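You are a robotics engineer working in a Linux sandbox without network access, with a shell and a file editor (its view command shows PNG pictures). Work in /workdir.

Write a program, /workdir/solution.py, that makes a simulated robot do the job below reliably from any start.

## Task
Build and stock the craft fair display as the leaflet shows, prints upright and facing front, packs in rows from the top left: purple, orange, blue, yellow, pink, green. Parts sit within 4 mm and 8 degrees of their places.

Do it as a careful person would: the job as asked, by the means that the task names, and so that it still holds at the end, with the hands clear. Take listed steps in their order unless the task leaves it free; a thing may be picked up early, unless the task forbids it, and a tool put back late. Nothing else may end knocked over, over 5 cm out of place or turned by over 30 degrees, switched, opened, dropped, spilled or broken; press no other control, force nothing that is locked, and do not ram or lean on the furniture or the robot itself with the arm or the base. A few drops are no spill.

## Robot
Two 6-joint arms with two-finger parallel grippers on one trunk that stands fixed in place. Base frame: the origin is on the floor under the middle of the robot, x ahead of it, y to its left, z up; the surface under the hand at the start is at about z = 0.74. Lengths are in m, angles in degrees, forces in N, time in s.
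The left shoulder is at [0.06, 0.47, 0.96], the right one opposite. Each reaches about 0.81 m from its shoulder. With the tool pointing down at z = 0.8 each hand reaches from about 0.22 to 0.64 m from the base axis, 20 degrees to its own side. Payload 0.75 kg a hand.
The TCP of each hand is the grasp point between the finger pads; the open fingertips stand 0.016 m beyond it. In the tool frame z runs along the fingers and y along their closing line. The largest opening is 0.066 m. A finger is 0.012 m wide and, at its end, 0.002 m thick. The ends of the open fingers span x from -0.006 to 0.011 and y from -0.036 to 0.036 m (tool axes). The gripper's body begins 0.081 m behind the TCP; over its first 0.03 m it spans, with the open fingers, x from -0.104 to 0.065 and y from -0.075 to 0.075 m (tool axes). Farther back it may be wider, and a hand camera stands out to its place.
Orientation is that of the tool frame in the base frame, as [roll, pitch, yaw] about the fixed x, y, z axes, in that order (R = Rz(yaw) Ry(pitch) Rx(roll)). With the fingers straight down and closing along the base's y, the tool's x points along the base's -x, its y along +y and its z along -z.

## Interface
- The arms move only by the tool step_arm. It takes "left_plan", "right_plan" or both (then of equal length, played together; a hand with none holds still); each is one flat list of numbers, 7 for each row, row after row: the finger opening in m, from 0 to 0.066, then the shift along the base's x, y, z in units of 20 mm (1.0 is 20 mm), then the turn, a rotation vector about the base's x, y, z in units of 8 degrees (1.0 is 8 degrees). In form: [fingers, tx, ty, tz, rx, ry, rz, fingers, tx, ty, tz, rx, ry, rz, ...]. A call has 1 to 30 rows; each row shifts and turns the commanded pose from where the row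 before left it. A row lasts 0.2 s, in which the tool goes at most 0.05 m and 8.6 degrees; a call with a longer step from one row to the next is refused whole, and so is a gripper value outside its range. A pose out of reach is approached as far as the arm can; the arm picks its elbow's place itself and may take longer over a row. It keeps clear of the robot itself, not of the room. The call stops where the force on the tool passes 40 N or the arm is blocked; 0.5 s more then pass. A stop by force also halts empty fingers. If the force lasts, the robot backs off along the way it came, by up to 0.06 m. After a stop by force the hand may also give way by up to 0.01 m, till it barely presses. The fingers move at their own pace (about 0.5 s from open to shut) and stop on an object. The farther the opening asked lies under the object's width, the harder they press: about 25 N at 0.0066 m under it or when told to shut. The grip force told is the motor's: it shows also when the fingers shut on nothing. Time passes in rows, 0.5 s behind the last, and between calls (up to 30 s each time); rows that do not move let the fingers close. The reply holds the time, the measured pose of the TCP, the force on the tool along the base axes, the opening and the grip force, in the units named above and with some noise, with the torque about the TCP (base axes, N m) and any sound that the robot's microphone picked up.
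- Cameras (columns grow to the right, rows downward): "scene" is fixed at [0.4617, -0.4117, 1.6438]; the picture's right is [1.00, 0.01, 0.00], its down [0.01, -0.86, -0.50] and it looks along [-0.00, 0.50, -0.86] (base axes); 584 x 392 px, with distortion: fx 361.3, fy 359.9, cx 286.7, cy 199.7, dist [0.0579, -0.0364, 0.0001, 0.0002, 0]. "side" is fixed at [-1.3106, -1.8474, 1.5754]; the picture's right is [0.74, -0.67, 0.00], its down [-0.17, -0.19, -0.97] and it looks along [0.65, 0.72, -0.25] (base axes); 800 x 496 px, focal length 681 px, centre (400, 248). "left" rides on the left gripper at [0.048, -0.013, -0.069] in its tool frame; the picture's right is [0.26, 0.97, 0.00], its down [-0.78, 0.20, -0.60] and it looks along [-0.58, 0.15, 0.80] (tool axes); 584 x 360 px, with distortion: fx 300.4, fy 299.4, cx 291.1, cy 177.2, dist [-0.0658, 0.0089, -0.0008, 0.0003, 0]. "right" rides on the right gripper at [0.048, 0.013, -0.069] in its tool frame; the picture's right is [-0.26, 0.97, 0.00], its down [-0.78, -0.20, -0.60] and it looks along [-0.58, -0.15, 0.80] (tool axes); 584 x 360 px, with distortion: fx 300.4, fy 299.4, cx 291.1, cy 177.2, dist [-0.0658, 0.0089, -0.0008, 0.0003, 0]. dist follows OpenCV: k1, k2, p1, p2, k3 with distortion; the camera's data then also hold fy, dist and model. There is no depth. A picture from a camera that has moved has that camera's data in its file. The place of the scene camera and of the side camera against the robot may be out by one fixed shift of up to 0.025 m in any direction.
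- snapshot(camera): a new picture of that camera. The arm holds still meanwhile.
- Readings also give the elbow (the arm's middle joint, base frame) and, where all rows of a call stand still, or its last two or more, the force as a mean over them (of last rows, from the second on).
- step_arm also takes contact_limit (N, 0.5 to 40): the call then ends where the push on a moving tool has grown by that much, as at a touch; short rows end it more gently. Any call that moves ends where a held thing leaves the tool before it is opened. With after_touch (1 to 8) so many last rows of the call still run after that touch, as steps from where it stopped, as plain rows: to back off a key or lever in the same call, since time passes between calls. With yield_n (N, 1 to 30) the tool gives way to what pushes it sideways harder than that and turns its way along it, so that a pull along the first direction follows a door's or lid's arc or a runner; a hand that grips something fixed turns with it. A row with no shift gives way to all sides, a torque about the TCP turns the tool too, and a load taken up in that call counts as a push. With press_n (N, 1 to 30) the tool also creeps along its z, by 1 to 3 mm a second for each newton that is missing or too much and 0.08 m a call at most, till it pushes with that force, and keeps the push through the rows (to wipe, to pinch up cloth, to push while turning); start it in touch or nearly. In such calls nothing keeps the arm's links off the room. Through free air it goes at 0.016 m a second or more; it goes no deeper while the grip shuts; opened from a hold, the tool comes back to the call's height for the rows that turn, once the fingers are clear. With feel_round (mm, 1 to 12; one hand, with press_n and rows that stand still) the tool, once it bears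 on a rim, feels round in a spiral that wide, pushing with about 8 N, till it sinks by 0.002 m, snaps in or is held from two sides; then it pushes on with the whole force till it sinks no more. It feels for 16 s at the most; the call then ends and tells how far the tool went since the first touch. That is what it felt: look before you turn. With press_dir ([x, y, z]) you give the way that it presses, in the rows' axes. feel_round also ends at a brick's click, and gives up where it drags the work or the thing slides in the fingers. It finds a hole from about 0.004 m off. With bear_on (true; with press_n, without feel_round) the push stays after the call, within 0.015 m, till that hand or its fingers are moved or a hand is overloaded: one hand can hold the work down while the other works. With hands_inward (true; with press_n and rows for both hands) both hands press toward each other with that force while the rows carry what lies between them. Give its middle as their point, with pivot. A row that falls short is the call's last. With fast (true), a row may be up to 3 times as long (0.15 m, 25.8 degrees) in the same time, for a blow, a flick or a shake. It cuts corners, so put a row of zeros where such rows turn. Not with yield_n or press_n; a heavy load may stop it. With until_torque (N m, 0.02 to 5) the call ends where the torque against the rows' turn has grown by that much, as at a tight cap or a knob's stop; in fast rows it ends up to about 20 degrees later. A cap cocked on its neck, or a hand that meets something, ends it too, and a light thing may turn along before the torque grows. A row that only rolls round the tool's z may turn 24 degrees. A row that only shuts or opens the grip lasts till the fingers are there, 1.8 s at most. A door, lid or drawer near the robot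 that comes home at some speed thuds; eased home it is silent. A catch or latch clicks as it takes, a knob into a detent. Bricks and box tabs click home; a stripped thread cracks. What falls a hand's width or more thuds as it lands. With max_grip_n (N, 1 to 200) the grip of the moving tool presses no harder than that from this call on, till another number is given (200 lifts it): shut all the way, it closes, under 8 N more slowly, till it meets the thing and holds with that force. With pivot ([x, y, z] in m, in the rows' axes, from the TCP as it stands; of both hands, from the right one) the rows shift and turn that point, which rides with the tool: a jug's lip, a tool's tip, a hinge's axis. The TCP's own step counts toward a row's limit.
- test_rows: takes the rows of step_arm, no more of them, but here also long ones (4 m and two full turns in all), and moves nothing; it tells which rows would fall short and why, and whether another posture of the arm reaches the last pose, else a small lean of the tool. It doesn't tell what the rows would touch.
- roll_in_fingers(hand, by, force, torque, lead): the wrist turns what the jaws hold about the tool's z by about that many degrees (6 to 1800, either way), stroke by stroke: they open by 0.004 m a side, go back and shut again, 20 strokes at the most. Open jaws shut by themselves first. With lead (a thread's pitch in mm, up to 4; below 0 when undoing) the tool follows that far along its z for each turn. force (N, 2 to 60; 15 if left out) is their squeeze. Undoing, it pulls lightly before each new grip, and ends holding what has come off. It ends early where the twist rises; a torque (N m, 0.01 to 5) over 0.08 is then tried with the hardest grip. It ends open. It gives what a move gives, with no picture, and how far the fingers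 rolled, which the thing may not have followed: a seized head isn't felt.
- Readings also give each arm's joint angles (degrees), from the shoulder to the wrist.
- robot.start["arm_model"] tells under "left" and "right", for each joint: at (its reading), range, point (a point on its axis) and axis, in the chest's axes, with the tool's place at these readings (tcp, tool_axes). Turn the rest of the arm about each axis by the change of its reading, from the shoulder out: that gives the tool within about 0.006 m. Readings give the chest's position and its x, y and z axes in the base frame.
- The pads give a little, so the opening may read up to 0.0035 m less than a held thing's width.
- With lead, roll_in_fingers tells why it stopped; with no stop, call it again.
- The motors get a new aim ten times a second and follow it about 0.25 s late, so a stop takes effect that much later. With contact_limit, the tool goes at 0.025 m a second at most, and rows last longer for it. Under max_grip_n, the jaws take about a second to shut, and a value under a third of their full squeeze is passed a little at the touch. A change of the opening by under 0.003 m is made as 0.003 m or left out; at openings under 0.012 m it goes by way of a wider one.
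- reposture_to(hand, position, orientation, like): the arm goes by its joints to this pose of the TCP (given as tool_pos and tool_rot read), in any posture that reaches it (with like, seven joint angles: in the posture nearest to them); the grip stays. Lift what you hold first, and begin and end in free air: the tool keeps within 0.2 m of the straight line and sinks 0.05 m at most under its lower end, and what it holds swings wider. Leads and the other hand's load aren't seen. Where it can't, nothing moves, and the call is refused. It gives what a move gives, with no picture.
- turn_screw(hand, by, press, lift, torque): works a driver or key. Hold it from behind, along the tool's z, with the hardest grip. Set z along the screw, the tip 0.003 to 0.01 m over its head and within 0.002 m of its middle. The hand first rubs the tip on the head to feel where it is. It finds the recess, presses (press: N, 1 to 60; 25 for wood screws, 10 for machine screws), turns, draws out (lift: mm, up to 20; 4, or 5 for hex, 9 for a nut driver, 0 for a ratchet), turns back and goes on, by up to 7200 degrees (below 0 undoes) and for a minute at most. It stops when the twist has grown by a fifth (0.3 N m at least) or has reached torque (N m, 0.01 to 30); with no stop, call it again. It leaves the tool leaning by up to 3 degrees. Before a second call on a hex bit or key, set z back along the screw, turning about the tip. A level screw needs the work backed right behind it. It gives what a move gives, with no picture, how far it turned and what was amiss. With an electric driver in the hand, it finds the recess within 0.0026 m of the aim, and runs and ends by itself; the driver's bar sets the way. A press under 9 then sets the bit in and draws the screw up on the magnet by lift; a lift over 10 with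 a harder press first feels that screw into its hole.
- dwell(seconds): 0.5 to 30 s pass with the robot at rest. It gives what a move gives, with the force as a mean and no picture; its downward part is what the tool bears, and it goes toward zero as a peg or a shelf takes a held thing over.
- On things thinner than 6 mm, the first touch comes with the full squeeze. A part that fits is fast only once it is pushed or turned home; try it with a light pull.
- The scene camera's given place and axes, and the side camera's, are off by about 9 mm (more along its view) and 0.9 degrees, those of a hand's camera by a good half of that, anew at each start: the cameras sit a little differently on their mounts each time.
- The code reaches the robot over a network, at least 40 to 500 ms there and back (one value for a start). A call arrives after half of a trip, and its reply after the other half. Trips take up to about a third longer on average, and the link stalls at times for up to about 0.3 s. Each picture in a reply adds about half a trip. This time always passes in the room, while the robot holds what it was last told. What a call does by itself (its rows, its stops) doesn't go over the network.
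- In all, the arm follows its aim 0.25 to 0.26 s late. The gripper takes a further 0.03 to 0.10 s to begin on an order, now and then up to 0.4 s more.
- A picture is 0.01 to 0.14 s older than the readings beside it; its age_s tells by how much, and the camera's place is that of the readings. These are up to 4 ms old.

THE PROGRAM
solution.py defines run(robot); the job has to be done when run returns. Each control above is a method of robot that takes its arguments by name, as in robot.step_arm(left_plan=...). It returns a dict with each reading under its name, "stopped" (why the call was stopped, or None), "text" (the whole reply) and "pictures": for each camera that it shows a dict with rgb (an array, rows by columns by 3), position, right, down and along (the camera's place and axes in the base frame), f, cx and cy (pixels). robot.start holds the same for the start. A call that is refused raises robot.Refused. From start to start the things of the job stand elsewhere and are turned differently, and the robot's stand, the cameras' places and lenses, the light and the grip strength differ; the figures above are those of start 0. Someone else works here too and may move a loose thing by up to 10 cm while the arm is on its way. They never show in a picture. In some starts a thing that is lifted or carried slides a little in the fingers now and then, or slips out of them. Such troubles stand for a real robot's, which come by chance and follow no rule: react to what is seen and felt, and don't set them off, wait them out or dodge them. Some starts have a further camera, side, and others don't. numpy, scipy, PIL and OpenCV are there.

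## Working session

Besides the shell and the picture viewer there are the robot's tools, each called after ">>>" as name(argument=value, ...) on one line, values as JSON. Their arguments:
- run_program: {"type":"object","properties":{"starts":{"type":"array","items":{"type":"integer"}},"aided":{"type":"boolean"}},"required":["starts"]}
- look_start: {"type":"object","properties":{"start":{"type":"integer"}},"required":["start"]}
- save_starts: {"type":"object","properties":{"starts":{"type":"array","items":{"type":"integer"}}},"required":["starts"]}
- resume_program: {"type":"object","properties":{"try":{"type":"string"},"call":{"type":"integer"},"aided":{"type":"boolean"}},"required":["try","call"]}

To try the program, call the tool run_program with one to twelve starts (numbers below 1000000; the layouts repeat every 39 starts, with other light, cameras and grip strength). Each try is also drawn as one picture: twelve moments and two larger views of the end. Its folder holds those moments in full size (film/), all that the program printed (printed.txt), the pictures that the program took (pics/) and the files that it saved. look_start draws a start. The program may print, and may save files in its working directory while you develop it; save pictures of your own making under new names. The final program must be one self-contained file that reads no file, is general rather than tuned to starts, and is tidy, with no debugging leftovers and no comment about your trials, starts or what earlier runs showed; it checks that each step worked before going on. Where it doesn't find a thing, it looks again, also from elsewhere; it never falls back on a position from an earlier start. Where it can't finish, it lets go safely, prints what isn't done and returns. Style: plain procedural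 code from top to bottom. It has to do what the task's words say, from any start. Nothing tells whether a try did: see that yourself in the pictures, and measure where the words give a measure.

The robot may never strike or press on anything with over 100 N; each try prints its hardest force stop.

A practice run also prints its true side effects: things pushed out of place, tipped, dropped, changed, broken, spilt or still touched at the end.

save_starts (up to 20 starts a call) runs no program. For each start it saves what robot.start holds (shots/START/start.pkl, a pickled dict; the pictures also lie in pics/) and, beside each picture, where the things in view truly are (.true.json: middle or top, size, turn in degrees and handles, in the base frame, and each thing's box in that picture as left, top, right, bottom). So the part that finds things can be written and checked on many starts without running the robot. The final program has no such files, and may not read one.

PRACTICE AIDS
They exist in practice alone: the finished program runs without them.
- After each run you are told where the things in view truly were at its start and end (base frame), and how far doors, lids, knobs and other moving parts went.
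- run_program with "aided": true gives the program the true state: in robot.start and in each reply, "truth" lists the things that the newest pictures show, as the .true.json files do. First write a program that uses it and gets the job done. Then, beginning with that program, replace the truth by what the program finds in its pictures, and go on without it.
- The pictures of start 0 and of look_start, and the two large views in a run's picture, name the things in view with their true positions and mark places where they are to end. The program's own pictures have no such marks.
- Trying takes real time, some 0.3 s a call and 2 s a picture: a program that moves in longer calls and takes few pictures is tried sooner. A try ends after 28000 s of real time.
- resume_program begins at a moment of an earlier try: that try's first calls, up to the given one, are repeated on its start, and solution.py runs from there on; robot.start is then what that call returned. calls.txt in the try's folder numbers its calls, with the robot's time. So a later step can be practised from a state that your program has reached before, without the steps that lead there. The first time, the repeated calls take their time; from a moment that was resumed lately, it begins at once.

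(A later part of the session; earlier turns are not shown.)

```bash
cd /workdir && cat src/10_geo.py src/20_shape.py src/30_kit.py
```

```text
import itertools
from functools import lru_cache
from types import SimpleNamespace as Bag

import cv2
import numpy as np
from scipy.optimize import least_squares, linear_sum_assignment
from scipy.spatial import ConvexHull
from scipy.spatial.transform import Rotation


# ---------------------------------------------------------------- rigid motions (mm, 4x4)

X, Y, Z = np.eye(3)


def length(v):
    return np.linalg.norm(v, axis=-1)


def unit(v):
    v = np.asarray(v, float)
    return v / (length(v)[..., None] + 1e-12)


def turn(axis, degrees):
    return Rotation.from_rotvec(np.multiply.outer(degrees, axis), degrees=True).as_matrix()


def spin(axis, degrees):
    i, j, a = (axis + 1) % 3, (axis + 2) % 3, np.radians(degrees)
    T = np.tile(np.eye(4), np.shape(a) + (1, 1))
    T[..., i, i] = T[..., j, j] = np.cos(a)
    T[..., j, i], T[..., i, j] = np.sin(a), -np.sin(a)
    return T


def frame(p=(0, 0, 0), R=np.eye(3)):
    T = np.tile(np.eye(4), np.broadcast_shapes(np.shape(p)[:-1], np.shape(R)[:-2]) + (1, 1))
    T[..., :3, 3], T[..., :3, :3] = p, R
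    return T


def inv(T):
    R = np.swapaxes(T[..., :3, :3], -1, -2)
    return frame(-(R @ T[..., :3, 3:])[..., 0], R)


def put(T, points):
    """Points carried by a frame, or by each of several frames."""
    origin = T[..., :3, 3] if np.ndim(points) == 1 or T.ndim == 2 else T[..., None, :3, 3]
    return np.asarray(points, float) @ np.swapaxes(T[..., :3, :3], -1, -2) + origin


def from_six(v):
    """A shift in mm and a rotation vector in degrees, as a frame."""
    v = np.asarray(v, float)
    return frame(v[..., :3], Rotation.from_rotvec(v[..., 3:], degrees=True).as_matrix())


def to_six(T):
    return np.concatenate([T[..., :3, 3], Rotation.from_matrix(T[..., :3, :3]).as_rotvec(degrees=True)], -1)


def raised(T, height):
    return frame(Z * height) @ T


def drawn_back(T, distance):
    return T @ frame(-Z * distance)


def gap(A, B):
    """Distance and angle between two frames."""
    v = to_six(inv(A) @ B)
    return length(v[..., :3]), length(v[..., 3:])


def carry_over(T):
    """The matrix that gives a small motion of a frame as the motion of the frame T that rides on it."""
    R = T[:3, :3].T
    return np.block([[R, np.radians(R @ np.cross(np.eye(3), T[:3, 3]).T)], [0 * R, R]])


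# ---------------------------------------------------------------- shapes: convex solids and edges

SPACING = 1.5
DARK, MIXED, LIGHT = -1, 0, 1


def around(middle, half):
    return middle - half, middle + half


def corners(x, y, z):
    return np.array(list(itertools.product(x, y, z)), float)


def edge(a, b, n1, n2, dark=(0, 0, 0), lift=(0, 0, 0), rule=0, curved=False):
    """An edge between two faces. dark points to its darker side, if known; lift leads out of the solid.
    rule 0: seen with either face; 1: with the first; 2: with the first while the second is turned away;
    3: with just one of them, as the outline of a round thing is."""
    return np.r_[a, b, unit(n1), unit(n2), dark, lift, rule, curved].astype(float)


def prism_edges(profile, axis, lo, hi):
    """Edges of a counter-clockwise profile drawn out along an axis; the profile uses the two other axes."""
    u, v = [np.eye(3)[i] for i in range(3) if i != axis]
    w = np.eye(3)[axis]
    points = [a * u + b * v for a, b in profile]
    normals = []
    for a, b in zip(points, points[1:] + points[:1]):
        normals.append(unit(((b - a) @ v) * u - ((b - a) @ u) * v))
    out = []
    for i, (a, b) in enumerate(zip(points, points[1:] + points[:1])):
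        out.append(edge(a + lo * w, b + lo * w, normals[i], -w))
        out.append(edge(a + hi * w, b + hi * w, normals[i], w))
        if normals[i] @ normals[i - 1] < 0.5:
            out.append(edge(a + lo * w, a + hi * w, normals[i], normals[i - 1]))
    return out


def box_edges(x, y, z):
    return prism_edges([(x[0], y[0]), (x[1], y[0]), (x[1], y[1]), (x[0], y[1])], 2, *z)


def slot_edges(x, y, top, chamfer):
    """The rim of a chamfered slot in a level face."""
    out = []
    ring = np.array([(x[0], y[0], top), (x[1], y[0], top), (x[1], y[1], top), (x[0], y[1], top)], float)
    for a, b in zip(ring, np.roll(ring, -1, 0)):
        inward = np.cross(Z, unit(b - a))
        slope = inward + Z
        out.append(edge(a - chamfer * Z, b - chamfer * Z, slope, inward, inward, chamfer * Z, rule=1))
        out.append(edge(a - chamfer * inward, b - chamfer * inward, Z, slope, inward, rule=2))
    return out


def make_shape(solids, edges, tone):
    """solids: the corner points of each convex piece."""
    hulls = [np.unique(ConvexHull(s).equations.round(5), axis=0) for s in solids]
    planes = np.tile([0, 0, 1, -1e6], (len(hulls), max(map(len, hulls)), 1)).astype(np.float32)
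    for row, hull in zip(planes, hulls):
        row[:len(hull)] = hull
    edges = np.array(edges).reshape(-1, 20)
    size = length(edges[:, 3:6] - edges[:, :3])
    count = np.maximum(1, np.round(size / SPACING)).astype(int)
    index = np.repeat(np.arange(len(edges)), count)
    share = (np.arange(len(index)) - np.repeat(np.cumsum(count) - count, count) + 0.5) / count[index]
    e = edges[index]
    points = np.vstack(solids)
    centre = (points.min(0) + points.max(0)) / 2
    return Bag(solids=solids, planes=planes, tone=tone, centre=centre, half=points.max(0) - centre,
               radius=length(points - centre).max(),
               p=e[:, :3] + share[:, None] * (e[:, 3:6] - e[:, :3]), along=unit(e[:, 3:6] - e[:, :3]),
               end=np.minimum(share, 1 - share) * size[index] + 9 * e[:, 19], n1=e[:, 6:9], n2=e[:, 9:12],
               dark=e[:, 12:15], lift=e[:, 15:18] + 0.25 * unit(e[:, 6:9] + e[:, 9:12]), rule=e[:, 18])


def block(x, y, z, tone, more=()):
    return make_shape([corners(x, y, z)], box_edges(x, y, z) + list(more), tone)


def ray_hits(shape, origin, rays):
    """For each ray origin + t * ray, the t at which it enters the shape (inf if it misses)."""
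    out = np.full(len(rays), np.inf)
    to = shape.centre - origin
    ahead = np.maximum(unit(rays) @ to, 0)
    near = np.flatnonzero(to @ to - ahead ** 2 < shape.radius ** 2)
    if len(near):
        normals = shape.planes[..., :3]
        rate = (normals.reshape(-1, 3) @ rays[near].T.astype(np.float32)).reshape(*normals.shape[:2], -1)
        rate[np.abs(rate) < 1e-7] = 1e-7
        t = -(normals @ origin + shape.planes[..., 3]).astype(np.float32)[..., None] / rate
        enter = np.where(rate < 0, t, -np.inf).max(1)
        leave = np.where(rate > 0, t, np.inf).min(1)
        out[near] = np.where((enter < leave) & (enter > 0), enter, np.inf).min(0)
    return out


def distance_to(shape, points):
    """Signed distance of points from a shape; near its corners it comes out a little short."""
    heights = shape.planes[..., :3].reshape(-1, 3) @ points.reshape(-1, 3).T.astype(np.float32)
    heights = heights.reshape(*shape.planes.shape[:2], -1) + shape.planes[..., 3:]
    return heights.max(1).min(0).reshape(points.shape[:-1])


def box_distance(shape, points):
    return length(np.maximum(np.abs(points - shape.centre) - shape.half, 0))


def skin(solids, spacing):
    """Points all over the solids, those on corners and edges preferred."""
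    rims, faces = [], []
    for solid in solids:
        for triangle in solid[ConvexHull(solid).simplices]:
            n = int(1.5 * length(triangle - np.roll(triangle, 1, 0)).max() / spacing) + 1
            i, j = np.triu_indices(n + 1)
            weights = np.c_[i, j - i, n - j] / n
            rims.append(weights[weights.min(1) == 0] @ triangle)
            faces.append(weights @ triangle)
    points = np.vstack(list(solids) + rims + faces)
    first = np.unique(np.round(points / spacing), axis=0, return_index=True)[1]
    return points[np.union1d(first, np.arange(sum(map(len, solids))))]


def make_cloud(points):
    """Points in small bundles, so that most of them need not be looked at singly."""
    groups = [points]
    while len(groups[0]) > 24:
        groups = [half for g in groups for half in np.array_split(g[np.argsort(g[:, np.ptp(g, axis=0).argmax()])], 2)]
    bundles = np.array([np.resize(g, (max(map(len, groups)), 3)) for g in groups])
    centres, centre = (bundles.min(1) + bundles.max(1)) / 2, (points.min(0) + points.max(0)) / 2
    return Bag(bundles=bundles, centres=centres, radii=length(bundles - centres[:, None]).max(1),
               centre=centre, radius=length(points - centre).max())


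def close_in(room, cloud, frames, obstacles):
    """Lower room to the distance from the obstacles of the cloud, set at each of the frames."""
    middles = put(frames, cloud.centre)
    for shape, T in obstacles:
        to_shape = inv(T)
        rows = np.flatnonzero((box_distance(shape, put(to_shape, middles)) - cloud.radius < room) & (room > 0))
        if not len(rows):
            continue
        F = to_shape @ frames[rows]
        centres = put(F, cloud.centres)
        i, k = np.nonzero(box_distance(shape, centres) - cloud.radii < room[rows, None])
        if not len(i):
            continue
        rough = distance_to(shape, centres[i, k])
        np.minimum.at(room, rows[i], rough + cloud.radii[k])
        near = (rough - cloud.radii[k] < room[rows[i]]) & (room[rows[i]] > 0)
        if near.any():
            i, k = i[near], k[near]
            np.minimum.at(room, rows[i], distance_to(shape, put(F[i], cloud.bundles[k])).min(1))


# ---------------------------------------------------------------- the hand and the arm's links, as shapes

PAD = np.array([3.8, 0, 9.0])
WIDE_OPEN = 66


@lru_cache(None)
def finger_shape(side):
    """A finger at zero opening, in the tool's frame."""
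    mirror = np.array([1, side, 1])
    a, b, c, d = np.array([(-1.24, .14, 16.2), (8.79, .14, 16.2), (8.79, 1.85, 16.2), (-1.24, 1.85, 16.2)]) * mirror
    e, f, g, h = np.array([(-19.6, 5.1, -36), (18.96, 5.1, -36), (19.26, 24.3, -36), (-17, 24.3, -36)]) * mirror
    inner, outer, near, far = np.array([(0, -1, -.08), (0, 1, .33), (1, 0, .25), (-1, 0, .33)]) * mirror
    solids = [np.array([a, b, c, d, e, f, g, h]),
              np.vstack([[e, f, g, h], corners((-23, 27), (6, 27), (-48, -59)) * mirror]),
              corners((-19, 18), (7, 27), (-59, -75)) * mirror]
    edges = [edge(a, b, inner, Z), edge(a, e, inner, far), edge(c, g, near, outer), edge(b, f, inner, near)]
    return make_shape(solids, edges, DARK)


@lru_cache(None)
def palm_shape(side):
    wrist = [(x, y, z) for x, y in turn(Z, np.arange(8) * 45.0)[:, :2, 0] * 40 for z in (-138, -225)]
    mount = [(x, y, z) for y in (-24, 24) for x, z in [(-100, -99), (-62, -112), (-72, -138), (-112, -120)]]
    return make_shape([corners((-18, 20), (-74, 74), (-73, -102)), corners((-40, 20), (-17, 17), (-96, -140)),
                       corners((18, 66), (2 * side, 25 * side), (-68, -93)), np.array(mount),
                       corners((-75, -30), (-16, 16), (-114, -140)), np.array(wrist)], [], DARK)


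@lru_cache(None)
def palm_skin(side):
    return skin(palm_shape(side).solids, 9)


@lru_cache(None)
def hand_shape(side, opening):
    solids = [s + Y * k * opening / 2 for k in (-1, 1) for s in finger_shape(k).solids]
    shape = make_shape(solids + palm_shape(side).solids, [], DARK)
    shape.cloud = make_cloud(np.vstack([skin(solids, 5), palm_skin(side)]))
    return shape


@lru_cache(None)
def link_shapes():
    upper = make_shape([corners((-30, 30), (-40, 40), (0, 320)), corners((-30, 90), (-40, 40), (265, 335))], [], DARK)
    fore = make_shape([corners((-32, 32), (-36, 36), (-30, 325))], [], DARK)
    for shape in (upper, fore):
        shape.cloud = make_cloud(skin(shape.solids, 22))
    return upper, fore


# ---------------------------------------------------------------- the kit
# The board's frame lies on the mat under the middle of the base: x to the back, y to the left, z up.
# A part's frame lies at the middle of its lower end, with the board's axes when the part is in its place.

STEPS = [(-48, 26), (-10, 50), (28, 74)]
SIDE_SLOTS = [85, -85]
SIGN_SLOT, TAG_SLOT, POCKET = (60, 0, 128), (-48, 141, 2), (-42.5, -142.2, 2)
RACKS = [(15, -205, 3), (15, -253, 3)]
SIGN_HOLDER, TAG_HOLDER = (85, 310, 2), (-130, 130, 2)
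PACK_HOLDERS = [(x, y, 2) for x in (-115, -20, 75) for y in (-315, -393)]
SHELF_HEIGHT, NOTCH_DEPTH, PACK_DEPTH = 22, 5, 14
PACK_HUES = {'purple': 272, 'orange': 22, 'blue': 208, 'yellow': 48, 'pink': 335, 'green': 140}


def fixture_shapes():
    """What stands fast on the table, by name."""
    slots = [e for y in SIDE_SLOTS for e in slot_edges((-45.5, 45.5), around(y, 3.5), 14, 1.5)]
    slots += slot_edges(around(TAG_SLOT[0], 2), around(TAG_SLOT[1], 23.5), 14, 1.5)
    slots += slot_edges(around(POCKET[0], 18.2), around(POCKET[1], 18.2), 14, 1.5)
    mat = [(-190, 130), (-435, 435), (-8, -0.4)]
    shapes = {'table': make_shape([corners((-220, 600), (-560, 560), (-40, -8))], [], LIGHT),
              'mat': make_shape([corners(*mat)], [e for e in box_edges(*mat) if min(e[2], e[5]) > -4], DARK),
              'base': block((-76, 76), (-170, 170), (0, 14), LIGHT, slots)}
    holders = [(p, 72, 14, 13.8) for p in RACKS] + [(p, 11, 37, 13.8) for p in PACK_HOLDERS]
    holders += [(SIGN_HOLDER, 11, 117, 15.7), (TAG_HOLDER, 10.5, 29.5, 13.8)]
    for k, (p, x, y, top) in enumerate(holders):
        shapes[f'holder {k}'] = block(around(p[0], x), around(p[1], y), (0, top), LIGHT)
    return shapes


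def side_shape():
    outline = [(-70, 11), (-45, 11), (-45, 0), (45, 0), (45, 11), (71, 11), (71, 161), (64.5, 161), (62.5, 159),
               (62.5, 137), (57.5, 137), (57.5, 159), (55.5, 161), (49.2, 161)]
    pieces = [[(-45, 0), (45, 0), (45, 11), (-45, 11)], [(-70, 11), (71, 11), (71, 23), (-70, 23)],
              [(38.6, 71), (71, 71), (71, 137), (45.9, 137), (38.6, 85)],
              [(45.9, 137), (57.5, 137), (57.5, 161), (49.2, 161)], [(62.5, 137), (71, 137), (71, 161), (62.5, 161)]]
    for k, (x, z) in reversed(list(enumerate(STEPS))):
        z, front = z - 3, x - 24 if k else -70
        lip = [(x - 10.6, z), (x - 10.6, z + 8), (x - 12.6, z + 10), (front, z + 10)]
        outline += [(x + 10.6, z + 14), (x + 10.6, z)] + lip
        pieces.append(lip + [(front - 1.7 * (k > 0), z)])
        if k:
            pieces.append([(x - 27.4, z - 24), (71, z - 24), (71, z), (x - 25.7, z), (x - 27.4, z - 10)])
    solids = [np.array([(x, y, z) for x, z in piece for y in (-3, 3)], float) for piece in pieces]
    return make_shape(solids, prism_edges(outline, 1, -3, 3), LIGHT)


def notched_bar(half, height, depth, tone, more=()):
    """A shelf or the sign: it spans both sides, with a notch for each."""
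    notch = [(-5.6, 0), (-3.8, 1.8), (-3.8, depth), (3.8, depth), (3.8, 1.8), (5.6, 0)]
    outline = [(-110, 0)] + [(c + y, z) for c in (-85, 85) for y, z in notch] + [(110, 0), (110, height), (-110, height)]
    solids = [corners((-half, half), (-110, 110), (depth, height))]
    solids += [corners((-half, half), y, (0, depth)) for y in [(-110, -88.8), (-81.2, 81.2), (88.8, 110)]]
    return make_shape(solids, prism_edges(outline, 0, -half, half) + list(more), tone)


def spray_shape():
    """A square bottle with round corners, a collar, a cap, and a ring on its +x side."""
    def ring_of(radius, count=24):
        return turn(Z, (np.arange(count) + 0.5) * 360 / count)[:, :, 0] * radius

    def tube(ring, low, high, ends):
        normals = unit(np.cross(np.roll(ring, -1, 0) - ring, Z))
        out = [edge(p + low * Z, p + high * Z, n, m, rule=3) for p, n, m in zip(ring, normals, np.roll(normals, 1, 0))]
        for z, lean, rule in ends:
            out += [edge(a + z * Z, b + z * Z, n, n + lean * Z, rule=rule, curved=True)
                    for a, b, n in zip(ring, np.roll(ring, -1, 0), normals)]
        return out

    def solid(*levels):
        return np.vstack([ring + z * Z for ring, z in levels])

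    body = ring_of(7) + 10 * np.sign(ring_of(1))
    hull, collar, cap = ring_of(7.4, 8) + 10 * np.sign(ring_of(1, 8)), ring_of(12.3, 12), ring_of(10.8, 12)
    edges = tube(body, 2, 57, [(0, -99, 0), (58, 1.5, 3)]) + tube(ring_of(12), 66, 80, [(65.5, -99, 0), (80, 99, 3)])
    edges += tube(ring_of(10.5), 81, 101, [(102, 99, 3)])
    loop = np.array([22, 0, 78]) + ring_of(10, 12)[:, [0, 2, 1]]
    edges += [edge(a, b, Y, -Y, curved=True) for a, b in zip(loop, np.roll(loop, -1, 0))]
    solids = [solid((hull, 0), (hull, 58), (collar, 65)), solid((collar, 65), (collar, 80)), solid((cap, 80), (cap, 102))]
    shape = make_shape(solids, edges, MIXED)
    shape.bulk = make_shape(solids + [corners((11, 32.5), (-1.5, 1.5), (67, 89))], [], MIXED)
    return shape


def grid(x, y, z):
    return corners(*(np.atleast_1d(v) for v in (x, y, z)))


def make_kind(shape, pinches, seat, gates, rests, turns=(0,)):
    """pinches: for each way of taking it, the closing axis, the width, the points and a surcharge.
    seat: the points that go into its slot; gates: the heights over its place at which it may catch on a rim;
    rests: the ways in which it can lie on the table, in groups, the likelier first; turns: its equal ways round."""
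    bulk = getattr(shape, 'bulk', shape)
    frames, widths, costs = [], [], []
    for axis, width, points, surcharge in pinches:
        reference = Z if abs(axis[2]) < 0.5 else X
        ways = turn(axis, np.arange(0, 360, 15.0)) @ reference
        for y in (axis, -axis):
            R = np.stack([np.cross(y, ways), np.broadcast_to(y, ways.shape), ways], -1)
            frames.append((frame(points[:, None], R) @ frame(-PAD)).reshape(-1, 4, 4))
            widths += [width] * len(frames[-1])
            costs += [surcharge] * len(frames[-1])
    frames, widths = np.concatenate(frames), np.array(widths)
    room = np.full(len(frames), 8.0)
    for side, back in itertools.product((-1, 1), (0, 20)):
        close_in(room, make_cloud(palm_skin(side)), drawn_back(frames, back), [(bulk, np.eye(4))])
    for width, back in itertools.product(np.unique(widths), (0, 12, 24)):
        spare = np.where(widths == width, 2.0, -1)
        close_in(spare, hand_shape(1, opening_for(width)).cloud, drawn_back(frames, back), [(bulk, np.eye(4))])
        room[(widths == width) & (spare < 2)] = 0
    keep = room >= 8
    return Bag(shape=shape, bulk=bulk, cloud=make_cloud(skin(bulk.solids, 6)), seat=np.array(seat, float),
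               gates=gates, depth=gates[0], rests=rests, turns=turns,
               grips=Bag(T=frames[keep], width=widths[keep], cost=np.array(costs)[keep]))


def opening_for(width):
    return int(min(width + 12, WIDE_OPEN))


def part_kinds():
    def band(half, y, z, dark):
        return [edge((-half, -y, z), (-half, y, z), -X, -X, dark=dark)]

    side = side_shape()
    faces = grid(np.arange(-62, 70, 12.0), 0, np.r_[19, 30:160:12.0])
    faces = faces[(distance_to(side, faces[:, None] + turn(Y, np.arange(8) * 45.0) @ X * 6.5) < 1e-3).all(1)]
    round_grips = [(axis, 21, grid(0, 0, 93), 2) for axis in turn(Z, np.arange(0, 180, 15.0)) @ X]
    slots = [e for y in (-40, 40) for e in slot_edges((-2.8, 2.8), around(y, 31), SHELF_HEIGHT, 1.5)]
    span, notches = np.r_[-100, -75:76:12.5, 100], [(0, -85, 0), (0, 85, 0)]
    flat, upright = [spin(1, 90), spin(1, -90)], [np.eye(4)]
    return {
        'side': make_kind(side, [(Y, 6, faces, 0)], [(-45, 0, 0), (45, 0, 0)], [11], [[spin(0, 90), spin(0, -90)]]),
        'shelf': make_kind(notched_bar(10, SHELF_HEIGHT, NOTCH_DEPTH, LIGHT, slots),
                           [(X, 20, grid(0, span, (11, 15)), 0), (Z, 22, grid((-3, 3), (-100, -75, 0, 75, 100), 11), 1)],
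                           notches, [10, NOTCH_DEPTH], [[spin(1, a) for a in (0, 90, 180)]], (0, 180)),
        'sign': make_kind(notched_bar(2, 64, 12, DARK), [(X, 4, grid(0, span, (10, 40, 54)), 0)], notches, [36, 12], [flat]),
        'pack': make_kind(block((-2, 2), (-29.8, 29.8), (0, 62), MIXED, band(2, 29.8, 48, Z)),
                          [(X, 4, grid(0, (-21, -10, 0, 10, 21), (9, 30, 42, 53)), 0),
                           (Y, 60, grid(0, 0, (22, 30, 38, 46, 54)), 1)], [(0, -30, 0), (0, 30, 0)], [PACK_DEPTH], [flat]),
        'tag': make_kind(block((-1.5, 1.5), (-22.5, 22.5), (0, 60), LIGHT, band(1.5, 22.5, 53.6, Z)),
                         [(X, 3, grid(0, (-13, 0, 13), (9, 30, 40, 51)), 0),
                          (Y, 45, grid(0, 0, (30, 40, 50)), 3)], [(0, -22, 0), (0, 22, 0)], [12], [flat]),
        'spray': make_kind(spray_shape(), [(axis, 34, grid(0, 0, (14, 26, 38, 50)), 0) for axis in (X, Y)] + round_grips,
                           corners((-14, 14), (-14, 14), (0,)), [12], [upright, [spin(1, -90), spin(0, 90), spin(0, -90)]]),
    }
```

```bash
cd /workdir && cat src/40_fit.py src/50_arm.py
```

```text
# ---------------------------------------------------------------- fitting shapes to pictures
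# A node is a frame with a Gaussian prior. A view has a chain of nodes that leads to its camera,
# and items: shapes, each with the chain of nodes that leads to it.

def node(T, sigma=None, cov=None):
    if sigma is not None:
        cov = np.diag(np.square(np.asarray(sigma, float)))
    return Bag(T=T.copy(), T0=T.copy(), cov=cov, post=cov)


def spread(mm, degrees):
    return [mm] * 3 + [degrees] * 3


def chain_frame(chain):
    T = np.eye(4)
    for n in chain:
        T = T @ n.T
    return T


def item(shape, chain, name=''):
    return Bag(shape=shape, chain=list(chain), name=name)


def make_view(picture, chain):
    lens = (picture['f'], picture.get('fy', picture['f']), picture['cx'], picture['cy'],
            np.array(picture.get('dist', np.zeros(5)), float))
    return Bag(rgb=np.asarray(picture['rgb'], np.float32), lens=lens, chain=list(chain), items=[])


def project(view, points):
    """Pixels of points that are given in the camera's frame."""
    fx, fy, cx, cy, (k1, k2, p1, p2, k3) = view.lens
    x, y = (points[..., i] / np.maximum(points[..., 2], 1.0) for i in (0, 1))
    r2 = np.minimum(x * x + y * y, 2.0)
    k = 1 + r2 * (k1 + r2 * (k2 + r2 * k3))
    return np.stack([fx * (x * k + 2 * p1 * x * y + p2 * (r2 + 2 * x * x)) + cx,
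                     fy * (y * k + p1 * (r2 + 2 * y * y) + 2 * p2 * x * y) + cy], -1)


def pixel_rays(view, pixels):
    fx, fy, cx, cy, dist = view.lens
    K = np.array([[fx, 0, cx], [0, fy, cy], [0, 0, 1]])
    xy = cv2.undistortPoints(np.asarray(pixels, float).reshape(-1, 1, 2), K, dist).reshape(-1, 2)
    return np.c_[xy, np.ones(len(xy))]


def in_picture(view, pixels, margin=3):
    h, w = view.rgb.shape[:2]
    return ((pixels >= margin) & (pixels <= np.array([w, h]) - 1 - margin)).all(-1)


def colours_at(view, pixels):
    pixels = pixels.astype(np.float32)
    return cv2.remap(view.rgb, pixels[..., 0], pixels[..., 1], cv2.INTER_LINEAR, borderMode=cv2.BORDER_REPLICATE)


def cast(view, rays, skip=()):
    """The first item that each ray of the camera meets: its t and its number (-1 for none)."""
    camera = chain_frame(view.chain)
    first, which = np.full(len(rays), np.inf), np.full(len(rays), -1)
    for k, it in enumerate(view.items):
        if it.name not in skip:
            T = inv(chain_frame(it.chain)) @ camera
            t = ray_hits(it.shape, T[:3, 3], rays @ T[:3, :3].T)
            which[t < first] = k
            first = np.minimum(first, t)
    return first, which


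def edge_samples(view, chosen, step):
    """Points on the visible edges of the chosen items, about step pixels apart, in the camera's frame."""
    to_camera = inv(chain_frame(view.chain))
    rows = []
    for k in chosen:
        s, T = view.items[k].shape, to_camera @ chain_frame(view.items[k].chain)
        sight = unit(inv(T)[:3, 3] - s.p)
        f1, f2 = (sight * s.n1).sum(1), (sight * s.n2).sum(1)
        seen = np.choose(s.rule.astype(int),
                         [np.maximum(f1, f2) > 0.03, f1 > 0.03, (f1 > 0.03) & (f2 < 0), f1 * f2 < 0])
        p = put(T, s.p)
        i = np.flatnonzero(seen & (p[:, 2] > 15) & in_picture(view, project(view, p)))
        along = s.along[i] @ T[:3, :3].T
        run = project(view, p[i] + along * 0.05) - project(view, p[i] - along * 0.05)
        scale = length(run) * 10
        keep = (np.diff(np.floor(np.cumsum(scale * SPACING) / step), prepend=0) > 0) & (s.end[i] * scale > 1.5)
        i, run = i[keep], unit(run[keep])
        rows.append(np.c_[p[i], put(T, s.p[i] + s.lift[i]), s.dark[i] @ T[:3, :3].T, run[:, 1], -run[:, 0],
                          np.full(len(i), k), i, (f1[i] > 0) & (f2[i] > 0)])
    rows = np.vstack(rows)
    p, probe, dark, normal = rows[:, :3], rows[:, 3:6], rows[:, 6:9], rows[:, 9:11]
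    own = rows[:, 11].astype(int)
    aside = np.c_[normal, np.zeros(len(p))] * probe[:, 2:] * 2.5 / view.lens[0]
    t, which = cast(view, np.vstack([probe, p + aside, p - aside]))
    t, which = t.reshape(3, -1), which.reshape(3, -1)
    covered = (t[1:] < 0.97) & (which[1:] != own)
    keep = (t[0] > 0.999) & ~covered.any(0)
    tones = np.array([it.shape.tone for it in view.items] + [MIXED])[which]
    polarity = np.where(tones[1] * tones[2] < 0, tones[1], 0)
    towards_dark = ((project(view, p + 0.1 * dark) - project(view, p)) * normal).sum(1)
    polarity = np.where(np.abs(dark).sum(1) > 0, -np.sign(towards_dark), polarity)
    return Bag(p=p[keep], normal=normal[keep], item=own[keep], sample=rows[keep, 12].astype(int),
               faint=((rows[:, 13] > 0) | (tones[1] + tones[2] == 2 * DARK))[keep],
               polarity=polarity[keep], pixel=project(view, p[keep]))


def edge_candidates(view, s, reach, count):
    """The strongest steps in colour within reach across each sample: their offsets in pixels, and their weights."""
    offsets = np.arange(-int(np.max(reach)) - 1.5, int(np.max(reach)) + 1.6, 0.5)
    line = s.pixel[:, None] + offsets[:, None] * s.normal[:, None]
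    run = np.c_[-s.normal[:, 1], s.normal[:, 0]][:, None]
    strips = [colours_at(view, line + k * run) for k in (-2, -1, 0, 1, 2)]
    profile = sum(strips) / 5
    rise = profile[:, 3:] - profile[:, :-3]
    size = np.sqrt((rise ** 2).mean(2))
    slant = np.sqrt(((strips[3] + strips[4] - strips[0] - strips[1]) ** 2).mean(2))[:, 1:-2] / 4
    before, middle, after = size[:, :-2], size[:, 1:-1], size[:, 2:]
    contrast = middle / (4 + 0.035 * profile[:, 2:-3].mean(2))
    weight = np.clip(contrast - 0.6, 0, None) ** 2
    weight = weight / (weight + 2) / (1 + (slant[:, 1:-1] / (0.45 * middle + 1)) ** 4)
    weight *= (middle >= before) & (middle > after) & in_picture(view, line[:, 2:-3], 2)
    weight *= np.where(rise[:, 1:-1].sum(2) * s.polarity[:, None] < 0, 0.03, 1)
    weight *= 0.4 + 0.6 * middle / (cv2.dilate(middle, np.ones((1, 13))) + 1e-6)
    weight *= np.abs(offsets[2:-3] + 0.25) <= np.reshape(reach, (-1, 1))
    fine = 0.25 * (before - after) / np.minimum(before - 2 * middle + after, -1e-6)
    best = np.argsort(-weight, 1)[:, :count]
    where = offsets[2:-3] + 0.25 + np.clip(fine, -0.25, 0.25)
    return np.take_along_axis(where, best, 1), np.take_along_axis(weight, best, 1)


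def edge_pull(view, s):
    """How far each sample moves along its normal, in pixels, for each mm along the camera's axes."""
    nudge = 0.05 * np.eye(3)[:, None]
    return ((project(view, s.p + nudge) - project(view, s.p - nudge)) * s.normal).sum(2).T * 10


def edge_jacobian(view, s, free):
    """How far each sample moves along its normal, in pixels, for each motion of each free node."""
    pull = edge_pull(view, s)
    to_camera = inv(chain_frame(view.chain))
    J = np.zeros((len(s.p), 6 * len(free)))
    chains = [(view.chain, np.ones(len(s.p), bool), -1)]
    chains += [(view.items[k].chain, s.item == k, 1) for k in np.unique(s.item)]
    for chain, rows, sign in chains:
        T = to_camera
        for n in chain:
            T = T @ n.T
            for j in [j for j, f in enumerate(free) if f is n]:
                J[rows, 6 * j:6 * j + 3] += sign * pull[rows] @ T[:3, :3]
                lever = np.cross(s.p[rows] - T[:3, 3], pull[rows])
                J[rows, 6 * j + 3:6 * j + 6] += sign * np.radians(lever @ T[:3, :3])
    return J


def moves_with(view, it, free):
    return any(any(n is f for n in it.chain) != any(n is f for n in view.chain) for f in free)


def measure(views, free, names, cov, step, most):
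    """Look for the edges of the named items (all, without names) as far as cov lets them stray."""
    parts = []
    for v, view in enumerate(views):
        chosen = [k for k, it in enumerate(view.items)
                  if len(it.shape.p) and (names is None or it.name in names) and moves_with(view, it, free)]
        s = edge_samples(view, chosen, step) if chosen else None
        if s is None or not len(s.p):
            continue
        J = edge_jacobian(view, s, free)
        stray = np.sqrt(((J @ cov) * J).sum(1))
        where, weight = edge_candidates(view, s, np.clip(3 * stray + 3, 3, 70), most)
        parts.append((J, where, weight, stray, np.array([view.items[k].name for k in s.item]), s.faint,
                      np.full(len(J), v), s.pixel, s.normal, s.sample))
    if not parts:
        return None
    fields = ('J', 'where', 'weight', 'stray', 'name', 'faint', 'view', 'pixel', 'normal', 'sample')
    return Bag(**{f: np.concatenate(column) for f, column in zip(fields, zip(*parts))})


EDGE_NOISE = 1.2


def settle(m, starts, mean, info, widths):
    """Pull each start toward the edge candidates, ever more narrowly. Gives the results and their scores."""
    d, J = starts.copy(), m.J
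    outer = (J[:, :, None] * J[:, None, :]).reshape(len(J), -1) if len(d) > 1 else None
    for width in widths:
        miss = (m.where[None] - (d @ J.T)[:, :, None]).astype(np.float32)
        like = m.weight * np.exp(-0.5 * (miss / width) ** 2)
        total = like.sum(2) + 0.12
        trust = np.where(m.faint, 0.5, 1) / max(EDGE_NOISE, 2 * width) ** 2
        w, pull = like.sum(2) / total * trust, (like * miss).sum(2) / total * trust
        A = info + ((w @ outer).reshape(len(d), *info.shape) if len(d) > 1 else ((J.T * w) @ J)[None])
        d = d + np.linalg.solve(A, (pull @ J + (mean - d) @ info)[..., None])[..., 0]
    score = np.log(total / 0.12).sum(1) - 1.5 * (((d - mean) @ info) * (d - mean)).sum(1)
    return d, score, A, like.sum(2)


def fit(views, free, names=None, tries=40, rounds=3, settled=()):
    """Move the free nodes until the items' edges lie on the edges in the pictures. With tries, the whole
    of the priors is searched first, but for the settled nodes. Gives the last measurement, or None."""
    size = 6 * len(free)
    prior = np.zeros((size, size))
    for j, n in enumerate(free):
        prior[6 * j:6 * j + 6, 6 * j:6 * j + 6] = n.cov
    info, rng, m = np.linalg.inv(prior), np.random.default_rng(0), None
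    searched = np.repeat([all(n is not other for other in settled) for n in free], 6)
    for k in range(rounds):
        mean = np.concatenate([to_six(inv(n.T) @ n.T0) for n in free])
        wide = k == 0 and tries > 0
        m = measure(views, free, names, prior * np.outer(searched, searched) * wide, 7 if wide else 4, 5 if wide else 2)
        if m is None:
            return None
        if wide:
            starts = (mean + rng.standard_normal((tries, size)) @ np.linalg.cholesky(prior).T) * searched
            starts[0] = 0
            top = np.clip(np.sqrt((m.stray ** 2).sum() / (1 + (m.stray > 0).sum())) * 0.35, 1.5, 8)
            d, score, A, like = settle(m, starts, mean, info, np.geomspace(top, 0.8, 10))
        else:
            d, score, A, like = settle(m, np.zeros((1, size)), mean, info,
                                       [1.5, 1.2, 1, 0.8, 0.6] if k < rounds - 1 else [0.8, 0.6, 0.5, 0.5, 0.5])
        best = np.argmax(score)
        m.cov, m.score, m.found = np.linalg.inv(A[best]), score[best], like[best] > 0.1
        for j, n in enumerate(free):
            n.T = n.T @ from_six(d[best, 6 * j:6 * j + 6])
            n.post = m.cov[6 * j:6 * j + 6, 6 * j:6 * j + 6]
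    return m


# ---------------------------------------------------------------- the arms: kinematics and their errors
# q is always as the motors read it. The pictures tell where the shoulder stands on the board,
# and how the true joints and the true tool differ from the readings.

SHOULDER, ELBOW, FOREARM, WRIST_TO_TCP = np.array([60, -470, 960]), np.array([59.5, 0, 300]), 300, 199.8
JOINTS = [(2, 0 * Z), (1, 0 * Z), (1, ELBOW), (2, FOREARM * Z), (1, 0 * Z), (2, 0 * Z)]
LOW, HIGH = np.array([-170, -95, 22, -165, 13, -168]), np.array([170, 66, 165, 165, 120, 168])
MOUNTS = {'left': [47.82, -12.71, -69.54, -31.16, -23.97, 72.44], 'right': [47.92, 12.8, -69.62, -25.68, -33.36, 100.79]}
ERROR_SIZES = np.r_[18, 18, 5, 0.15, 0.15, 1.5, spread(1.2, 0.25), 1.5, 1, 1, 3, 2.5, 3, 0.01, 0.3, 0.3, 1, 1, 0.01]
UNMODELLED = np.diag(np.square(spread(0.35, 0.08)))


def links(side, q):
    """The frames of the six joints and of the tool, from the shoulder."""
    frames = [np.eye(4)]
    for j, (axis, step) in enumerate(JOINTS):
        frames.append(frames[-1] @ frame(step) @ spin(axis, q[..., j] * (side if axis == 2 else 1)))
    return frames[1:] + [frames[-1] @ frame(WRIST_TO_TCP * Z)]


def solve_joints(side, T):
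    """Joints that bring the tool to T, from the shoulder; beyond its reach the arm is stretched."""
    wrist = T[..., :3, 3] - WRIST_TO_TCP * T[..., :3, 2]
    upper, crook = length(ELBOW), np.arctan2(ELBOW[0], ELBOW[2])
    bend = np.arccos(np.clip((length(wrist) ** 2 - upper ** 2 - FOREARM ** 2) / (2 * upper * FOREARM), -1, 1))
    lift = (np.arctan2(length(wrist[..., :2]), wrist[..., 2]) - crook
            - np.arctan2(FOREARM * np.sin(bend), upper + FOREARM * np.cos(bend)))
    q1, q2, q3 = np.degrees([np.arctan2(wrist[..., 1], wrist[..., 0]), lift, bend + crook])
    M = spin(1, -q2 - q3) @ spin(2, -q1) @ T
    q4, q5, q6 = np.degrees([np.arctan2(M[..., 1, 2], M[..., 0, 2]), np.arccos(np.clip(M[..., 2, 2], -1, 1)),
                             np.arctan2(M[..., 2, 1], -M[..., 2, 0])])
    return np.stack([side * q1, q2, q3, side * q4, q5, side * q6], -1)


def leverage(side, q):
    """The lever of the hand's weight about each joint, in half metres."""
    frames = links(side, q)
    weight = put(frames[-1], -100 * Z)
    return np.stack([np.cross(F[..., :3, axis], F[..., :3, 3] - weight)[..., 2] * (side if axis == 2 else 1)
                     for F, (axis, _) in zip(frames, JOINTS)], -1) / 500


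def error_model(arm, errors):
    """The errors are those of the shoulder's place, of the tool, of the joints' zeros, and the joints' sag."""
    return dict(side=arm.side, errors=errors, base=arm.first_base @ from_six(errors[:6]), tip=from_six(errors[6:12]),
                rest=np.zeros(6))


def joint_errors(arm, q):
    return arm.errors[12:18] + arm.errors[18:] * leverage(arm.side, q) + arm.rest


def arm_frames(arm, q):
    """Where the upper arm, the forearm and the tool truly are on the board."""
    frames = links(arm.side, q + joint_errors(arm, q))
    return arm.base @ frames[1], arm.base @ frames[2], arm.base @ frames[-1] @ arm.tip


def tool_at(arm, q):
    return arm_frames(arm, q)[2]


def joints_for(arm, T):
    q = solve_joints(arm.side, inv(arm.base) @ T @ inv(arm.tip))
    return q - joint_errors(arm, q - arm.errors[12:18])


def take_pose(arm, T):
    """Take in a reading of the tool's pose in the robot's frame."""
    q = solve_joints(arm.side, inv(arm.shoulder) @ T)
    arm.q, arm.rest = q, arm.rest * np.exp(-length(q - arm.q) / 40)
    arm.node.T = tool_at(arm, q)


def place_arm(arm, base):
    """Begin to learn the arm's errors afresh, from a rough place of its shoulder."""
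    arm.first_base, arm.fixes, arm.cov = base, [], np.diag(ERROR_SIZES ** 2)
    vars(arm).update(error_model(arm, np.zeros(24)))
    arm.node.T = tool_at(arm, arm.q)


def doubt_tool(arm):
    tools = np.array([tool_at(Bag(**error_model(arm, arm.errors + step)), arm.q) for step in 0.01 * np.eye(25, 24)])
    J = to_six(inv(tools[24]) @ tools[:24]).T * 100
    arm.node.T0, arm.node.cov = arm.node.T, J @ arm.cov @ J.T + UNMODELLED


def learn_errors(arm):
    """Keep what a fit has found out about the tool's pose, and fit the arm's errors to all such findings."""
    n, prior = arm.node, np.linalg.inv(arm.node.cov)
    found = np.linalg.inv(np.linalg.inv(n.post) - 0.999 * prior)
    arm.fixes.append((arm.q, inv(n.T), found @ prior @ to_six(inv(n.T) @ n.T0),
                      np.linalg.inv(np.linalg.cholesky(found + UNMODELLED))))
    q, back, shift, weight = map(np.array, zip(*(arm.fixes[:8] + arm.fixes[8:][-60:])))

    def misfit(errors):
        miss = np.einsum('kij,kj->ki', weight, to_six(back @ tool_at(Bag(**error_model(arm, errors)), q)) + shift)
        return np.r_[(miss / (1 + length(miss)[:, None] ** 2 / 25) ** 0.25).ravel(), errors / ERROR_SIZES]

    result = least_squares(misfit, arm.errors, x_scale=ERROR_SIZES, ftol=1e-2, max_nfev=20)
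    vars(arm).update(error_model(arm, result.x), cov=np.linalg.inv(result.jac.T @ result.jac))
    arm.rest = joints_for(arm, n.T) - arm.q


def read_tool(reply, name):
    R = Rotation.from_euler('xyz', reply[name + '_tool_rot'], degrees=True).as_matrix()
    return frame(np.array(reply[name + '_tool_pos']) * 1000, R)


def nearest_turn(columns):
    U, _, V = np.linalg.svd(np.column_stack(columns))
    return U @ V


def read_camera(picture):
    return frame(np.array(picture['position']) * 1000, nearest_turn([picture[k] for k in ('right', 'down', 'along')]))


def make_arm(start, name, side):
    shoulder, model = frame(SHOULDER * [1, side, 1]), start['arm_model'][name]
    tool = frame(np.array(model['tcp']) * 1000 + SHOULDER[2] * Z, nearest_turn(model['tool_axes']))
    q = solve_joints(side, inv(shoulder) @ tool)
    arm = Bag(name=name, side=side, shoulder=shoulder, node=node(tool), q=q, plan=[q], rows=[], part=None, grip_width=None,
              aim=tool, aim_known=False, bias=np.zeros(6), heading=np.zeros(6), opening=WIDE_OPEN,
              width=start[name + '_width'] * 1000, reading=tool, stated_mounts=[],
              mount=node(from_six(MOUNTS[name]), [3.5, 3.5, 7, 0.4, 0.4, 0.4]))
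    place_arm(arm, shoulder)
    return arm


# ---------------------------------------------------------------- moving
# Rows are queued for each arm and then played together. A joint stays short of its aim by a slack that
# depends on the way it last went, by a droop under the hand's weight, and by a bias that is learned
# from each stop in free air.

SLACK, LOADED_SLACK = np.array([0.13, 0.2, 0.35, 0.12, 0.22, 0.15]), np.array([0, 0.65, 0, 0, 0, 0])
DROOP = np.array([0, -1.25, -0.55, -0.5, -0.6, 0])


def aim_for(arm, q):
    lever = leverage(arm.side, q)
    lead = arm.bias + DROOP * lever + (SLACK + LOADED_SLACK * np.abs(lever)) * arm.heading
    return arm.shoulder @ links(arm.side, q + lead)[-1]


def add_rows(arm, path):
    for k, q in enumerate(path):
        ahead = path[min(k + 1, len(path) - 1)] - arm.plan[-1]
        arm.heading = np.where(np.abs(ahead) > 0.2 * SLACK + 0.1 * LOADED_SLACK, np.sign(ahead), arm.heading)
        aim = aim_for(arm, q)
        shift, swing = aim[:3, 3] - arm.aim[:3, 3], to_six(aim @ inv(arm.aim))[3:]
        n = int(max(length(shift) / 49, length(swing) / 8.5)) + 1
        arm.rows += [[arm.opening / 1000, *(shift / 20 / n), *(swing / 8 / n)]] * n
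        arm.plan += [q] * n
        arm.aim = aim


def pause(arm, rows):
    arm.rows += [[arm.opening / 1000, 0, 0, 0, 0, 0, 0]] * rows
    arm.plan += arm.plan[-1:] * rows


def set_opening(arm, opening, rows=0):
    arm.opening = opening
    pause(arm, rows)


def glide(arm, T, step=12):
    """Queue a straight move of the tool, in rows of about step mm."""
    start = tool_at(arm, arm.plan[-1])
    move = to_six(inv(start) @ T)
    n = int(max(length(move[:3]) / step, length(move[3:]) / 4)) + 1
    path = joints_for(arm, start @ from_six(np.outer(np.arange(1, n + 1) / n, move)))
    add_rows(arm, np.clip(path, LOW - [4, 4, 5, 5, 8, 5], HIGH + [4, 3, 5, 5, 4, 5]))


def play(world, touching=()):
    """Run the queued rows. The arms in touching may bear on something. Gives the reason of a stop, or None."""
    moving = [arm for arm in world.arms if arm.rows]
    count, stopped = max([len(arm.rows) + 1 for arm in moving], default=0), None
    for arm in moving:
        pause(arm, count - len(arm.rows))
    for first in range(0, count, 30):
        reply = world.robot.step_arm(**{arm.name + '_plan': [float(v) for row in arm.rows[first:first + 30] for v in row]
                                        for arm in moving})
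        for arm in world.arms:
            arm.reading, arm.width = read_tool(reply, arm.name), reply[arm.name + '_width'] * 1000
            take_pose(arm, arm.reading)
        stopped = reply['stopped'] or ('out of reach' if 'out of reach' in reply['text'] else None)
        if stopped:
            break
    for arm in world.arms:
        free = arm.rows and all(arm is not other for other in touching)
        if (arm.rows and stopped) or (free and not arm.aim_known):
            arm.heading = arm.heading * (not stopped)
            arm.aim, arm.aim_known = aim_for(arm, arm.q), not stopped
        elif free:
            arm.bias = np.clip(arm.bias + 0.7 * (arm.plan[-1] - arm.q), -6, 6)
        arm.plan, arm.rows = [arm.q], []
    return stopped


def line_up(world, arm, T, points, axes, allowed, tries=4):
    """Correct the tool till the points that ride on it are, along the axes, within allowed of where T has them."""
    for k in range(tries + 1):
        miss = (np.abs((put(arm.node.T, points) - put(T, points)) @ axes) / allowed).max()
        if miss < 1 + 0.25 * k or k == tries:
            return miss
        glide(arm, T, 6)
        play(world)
```

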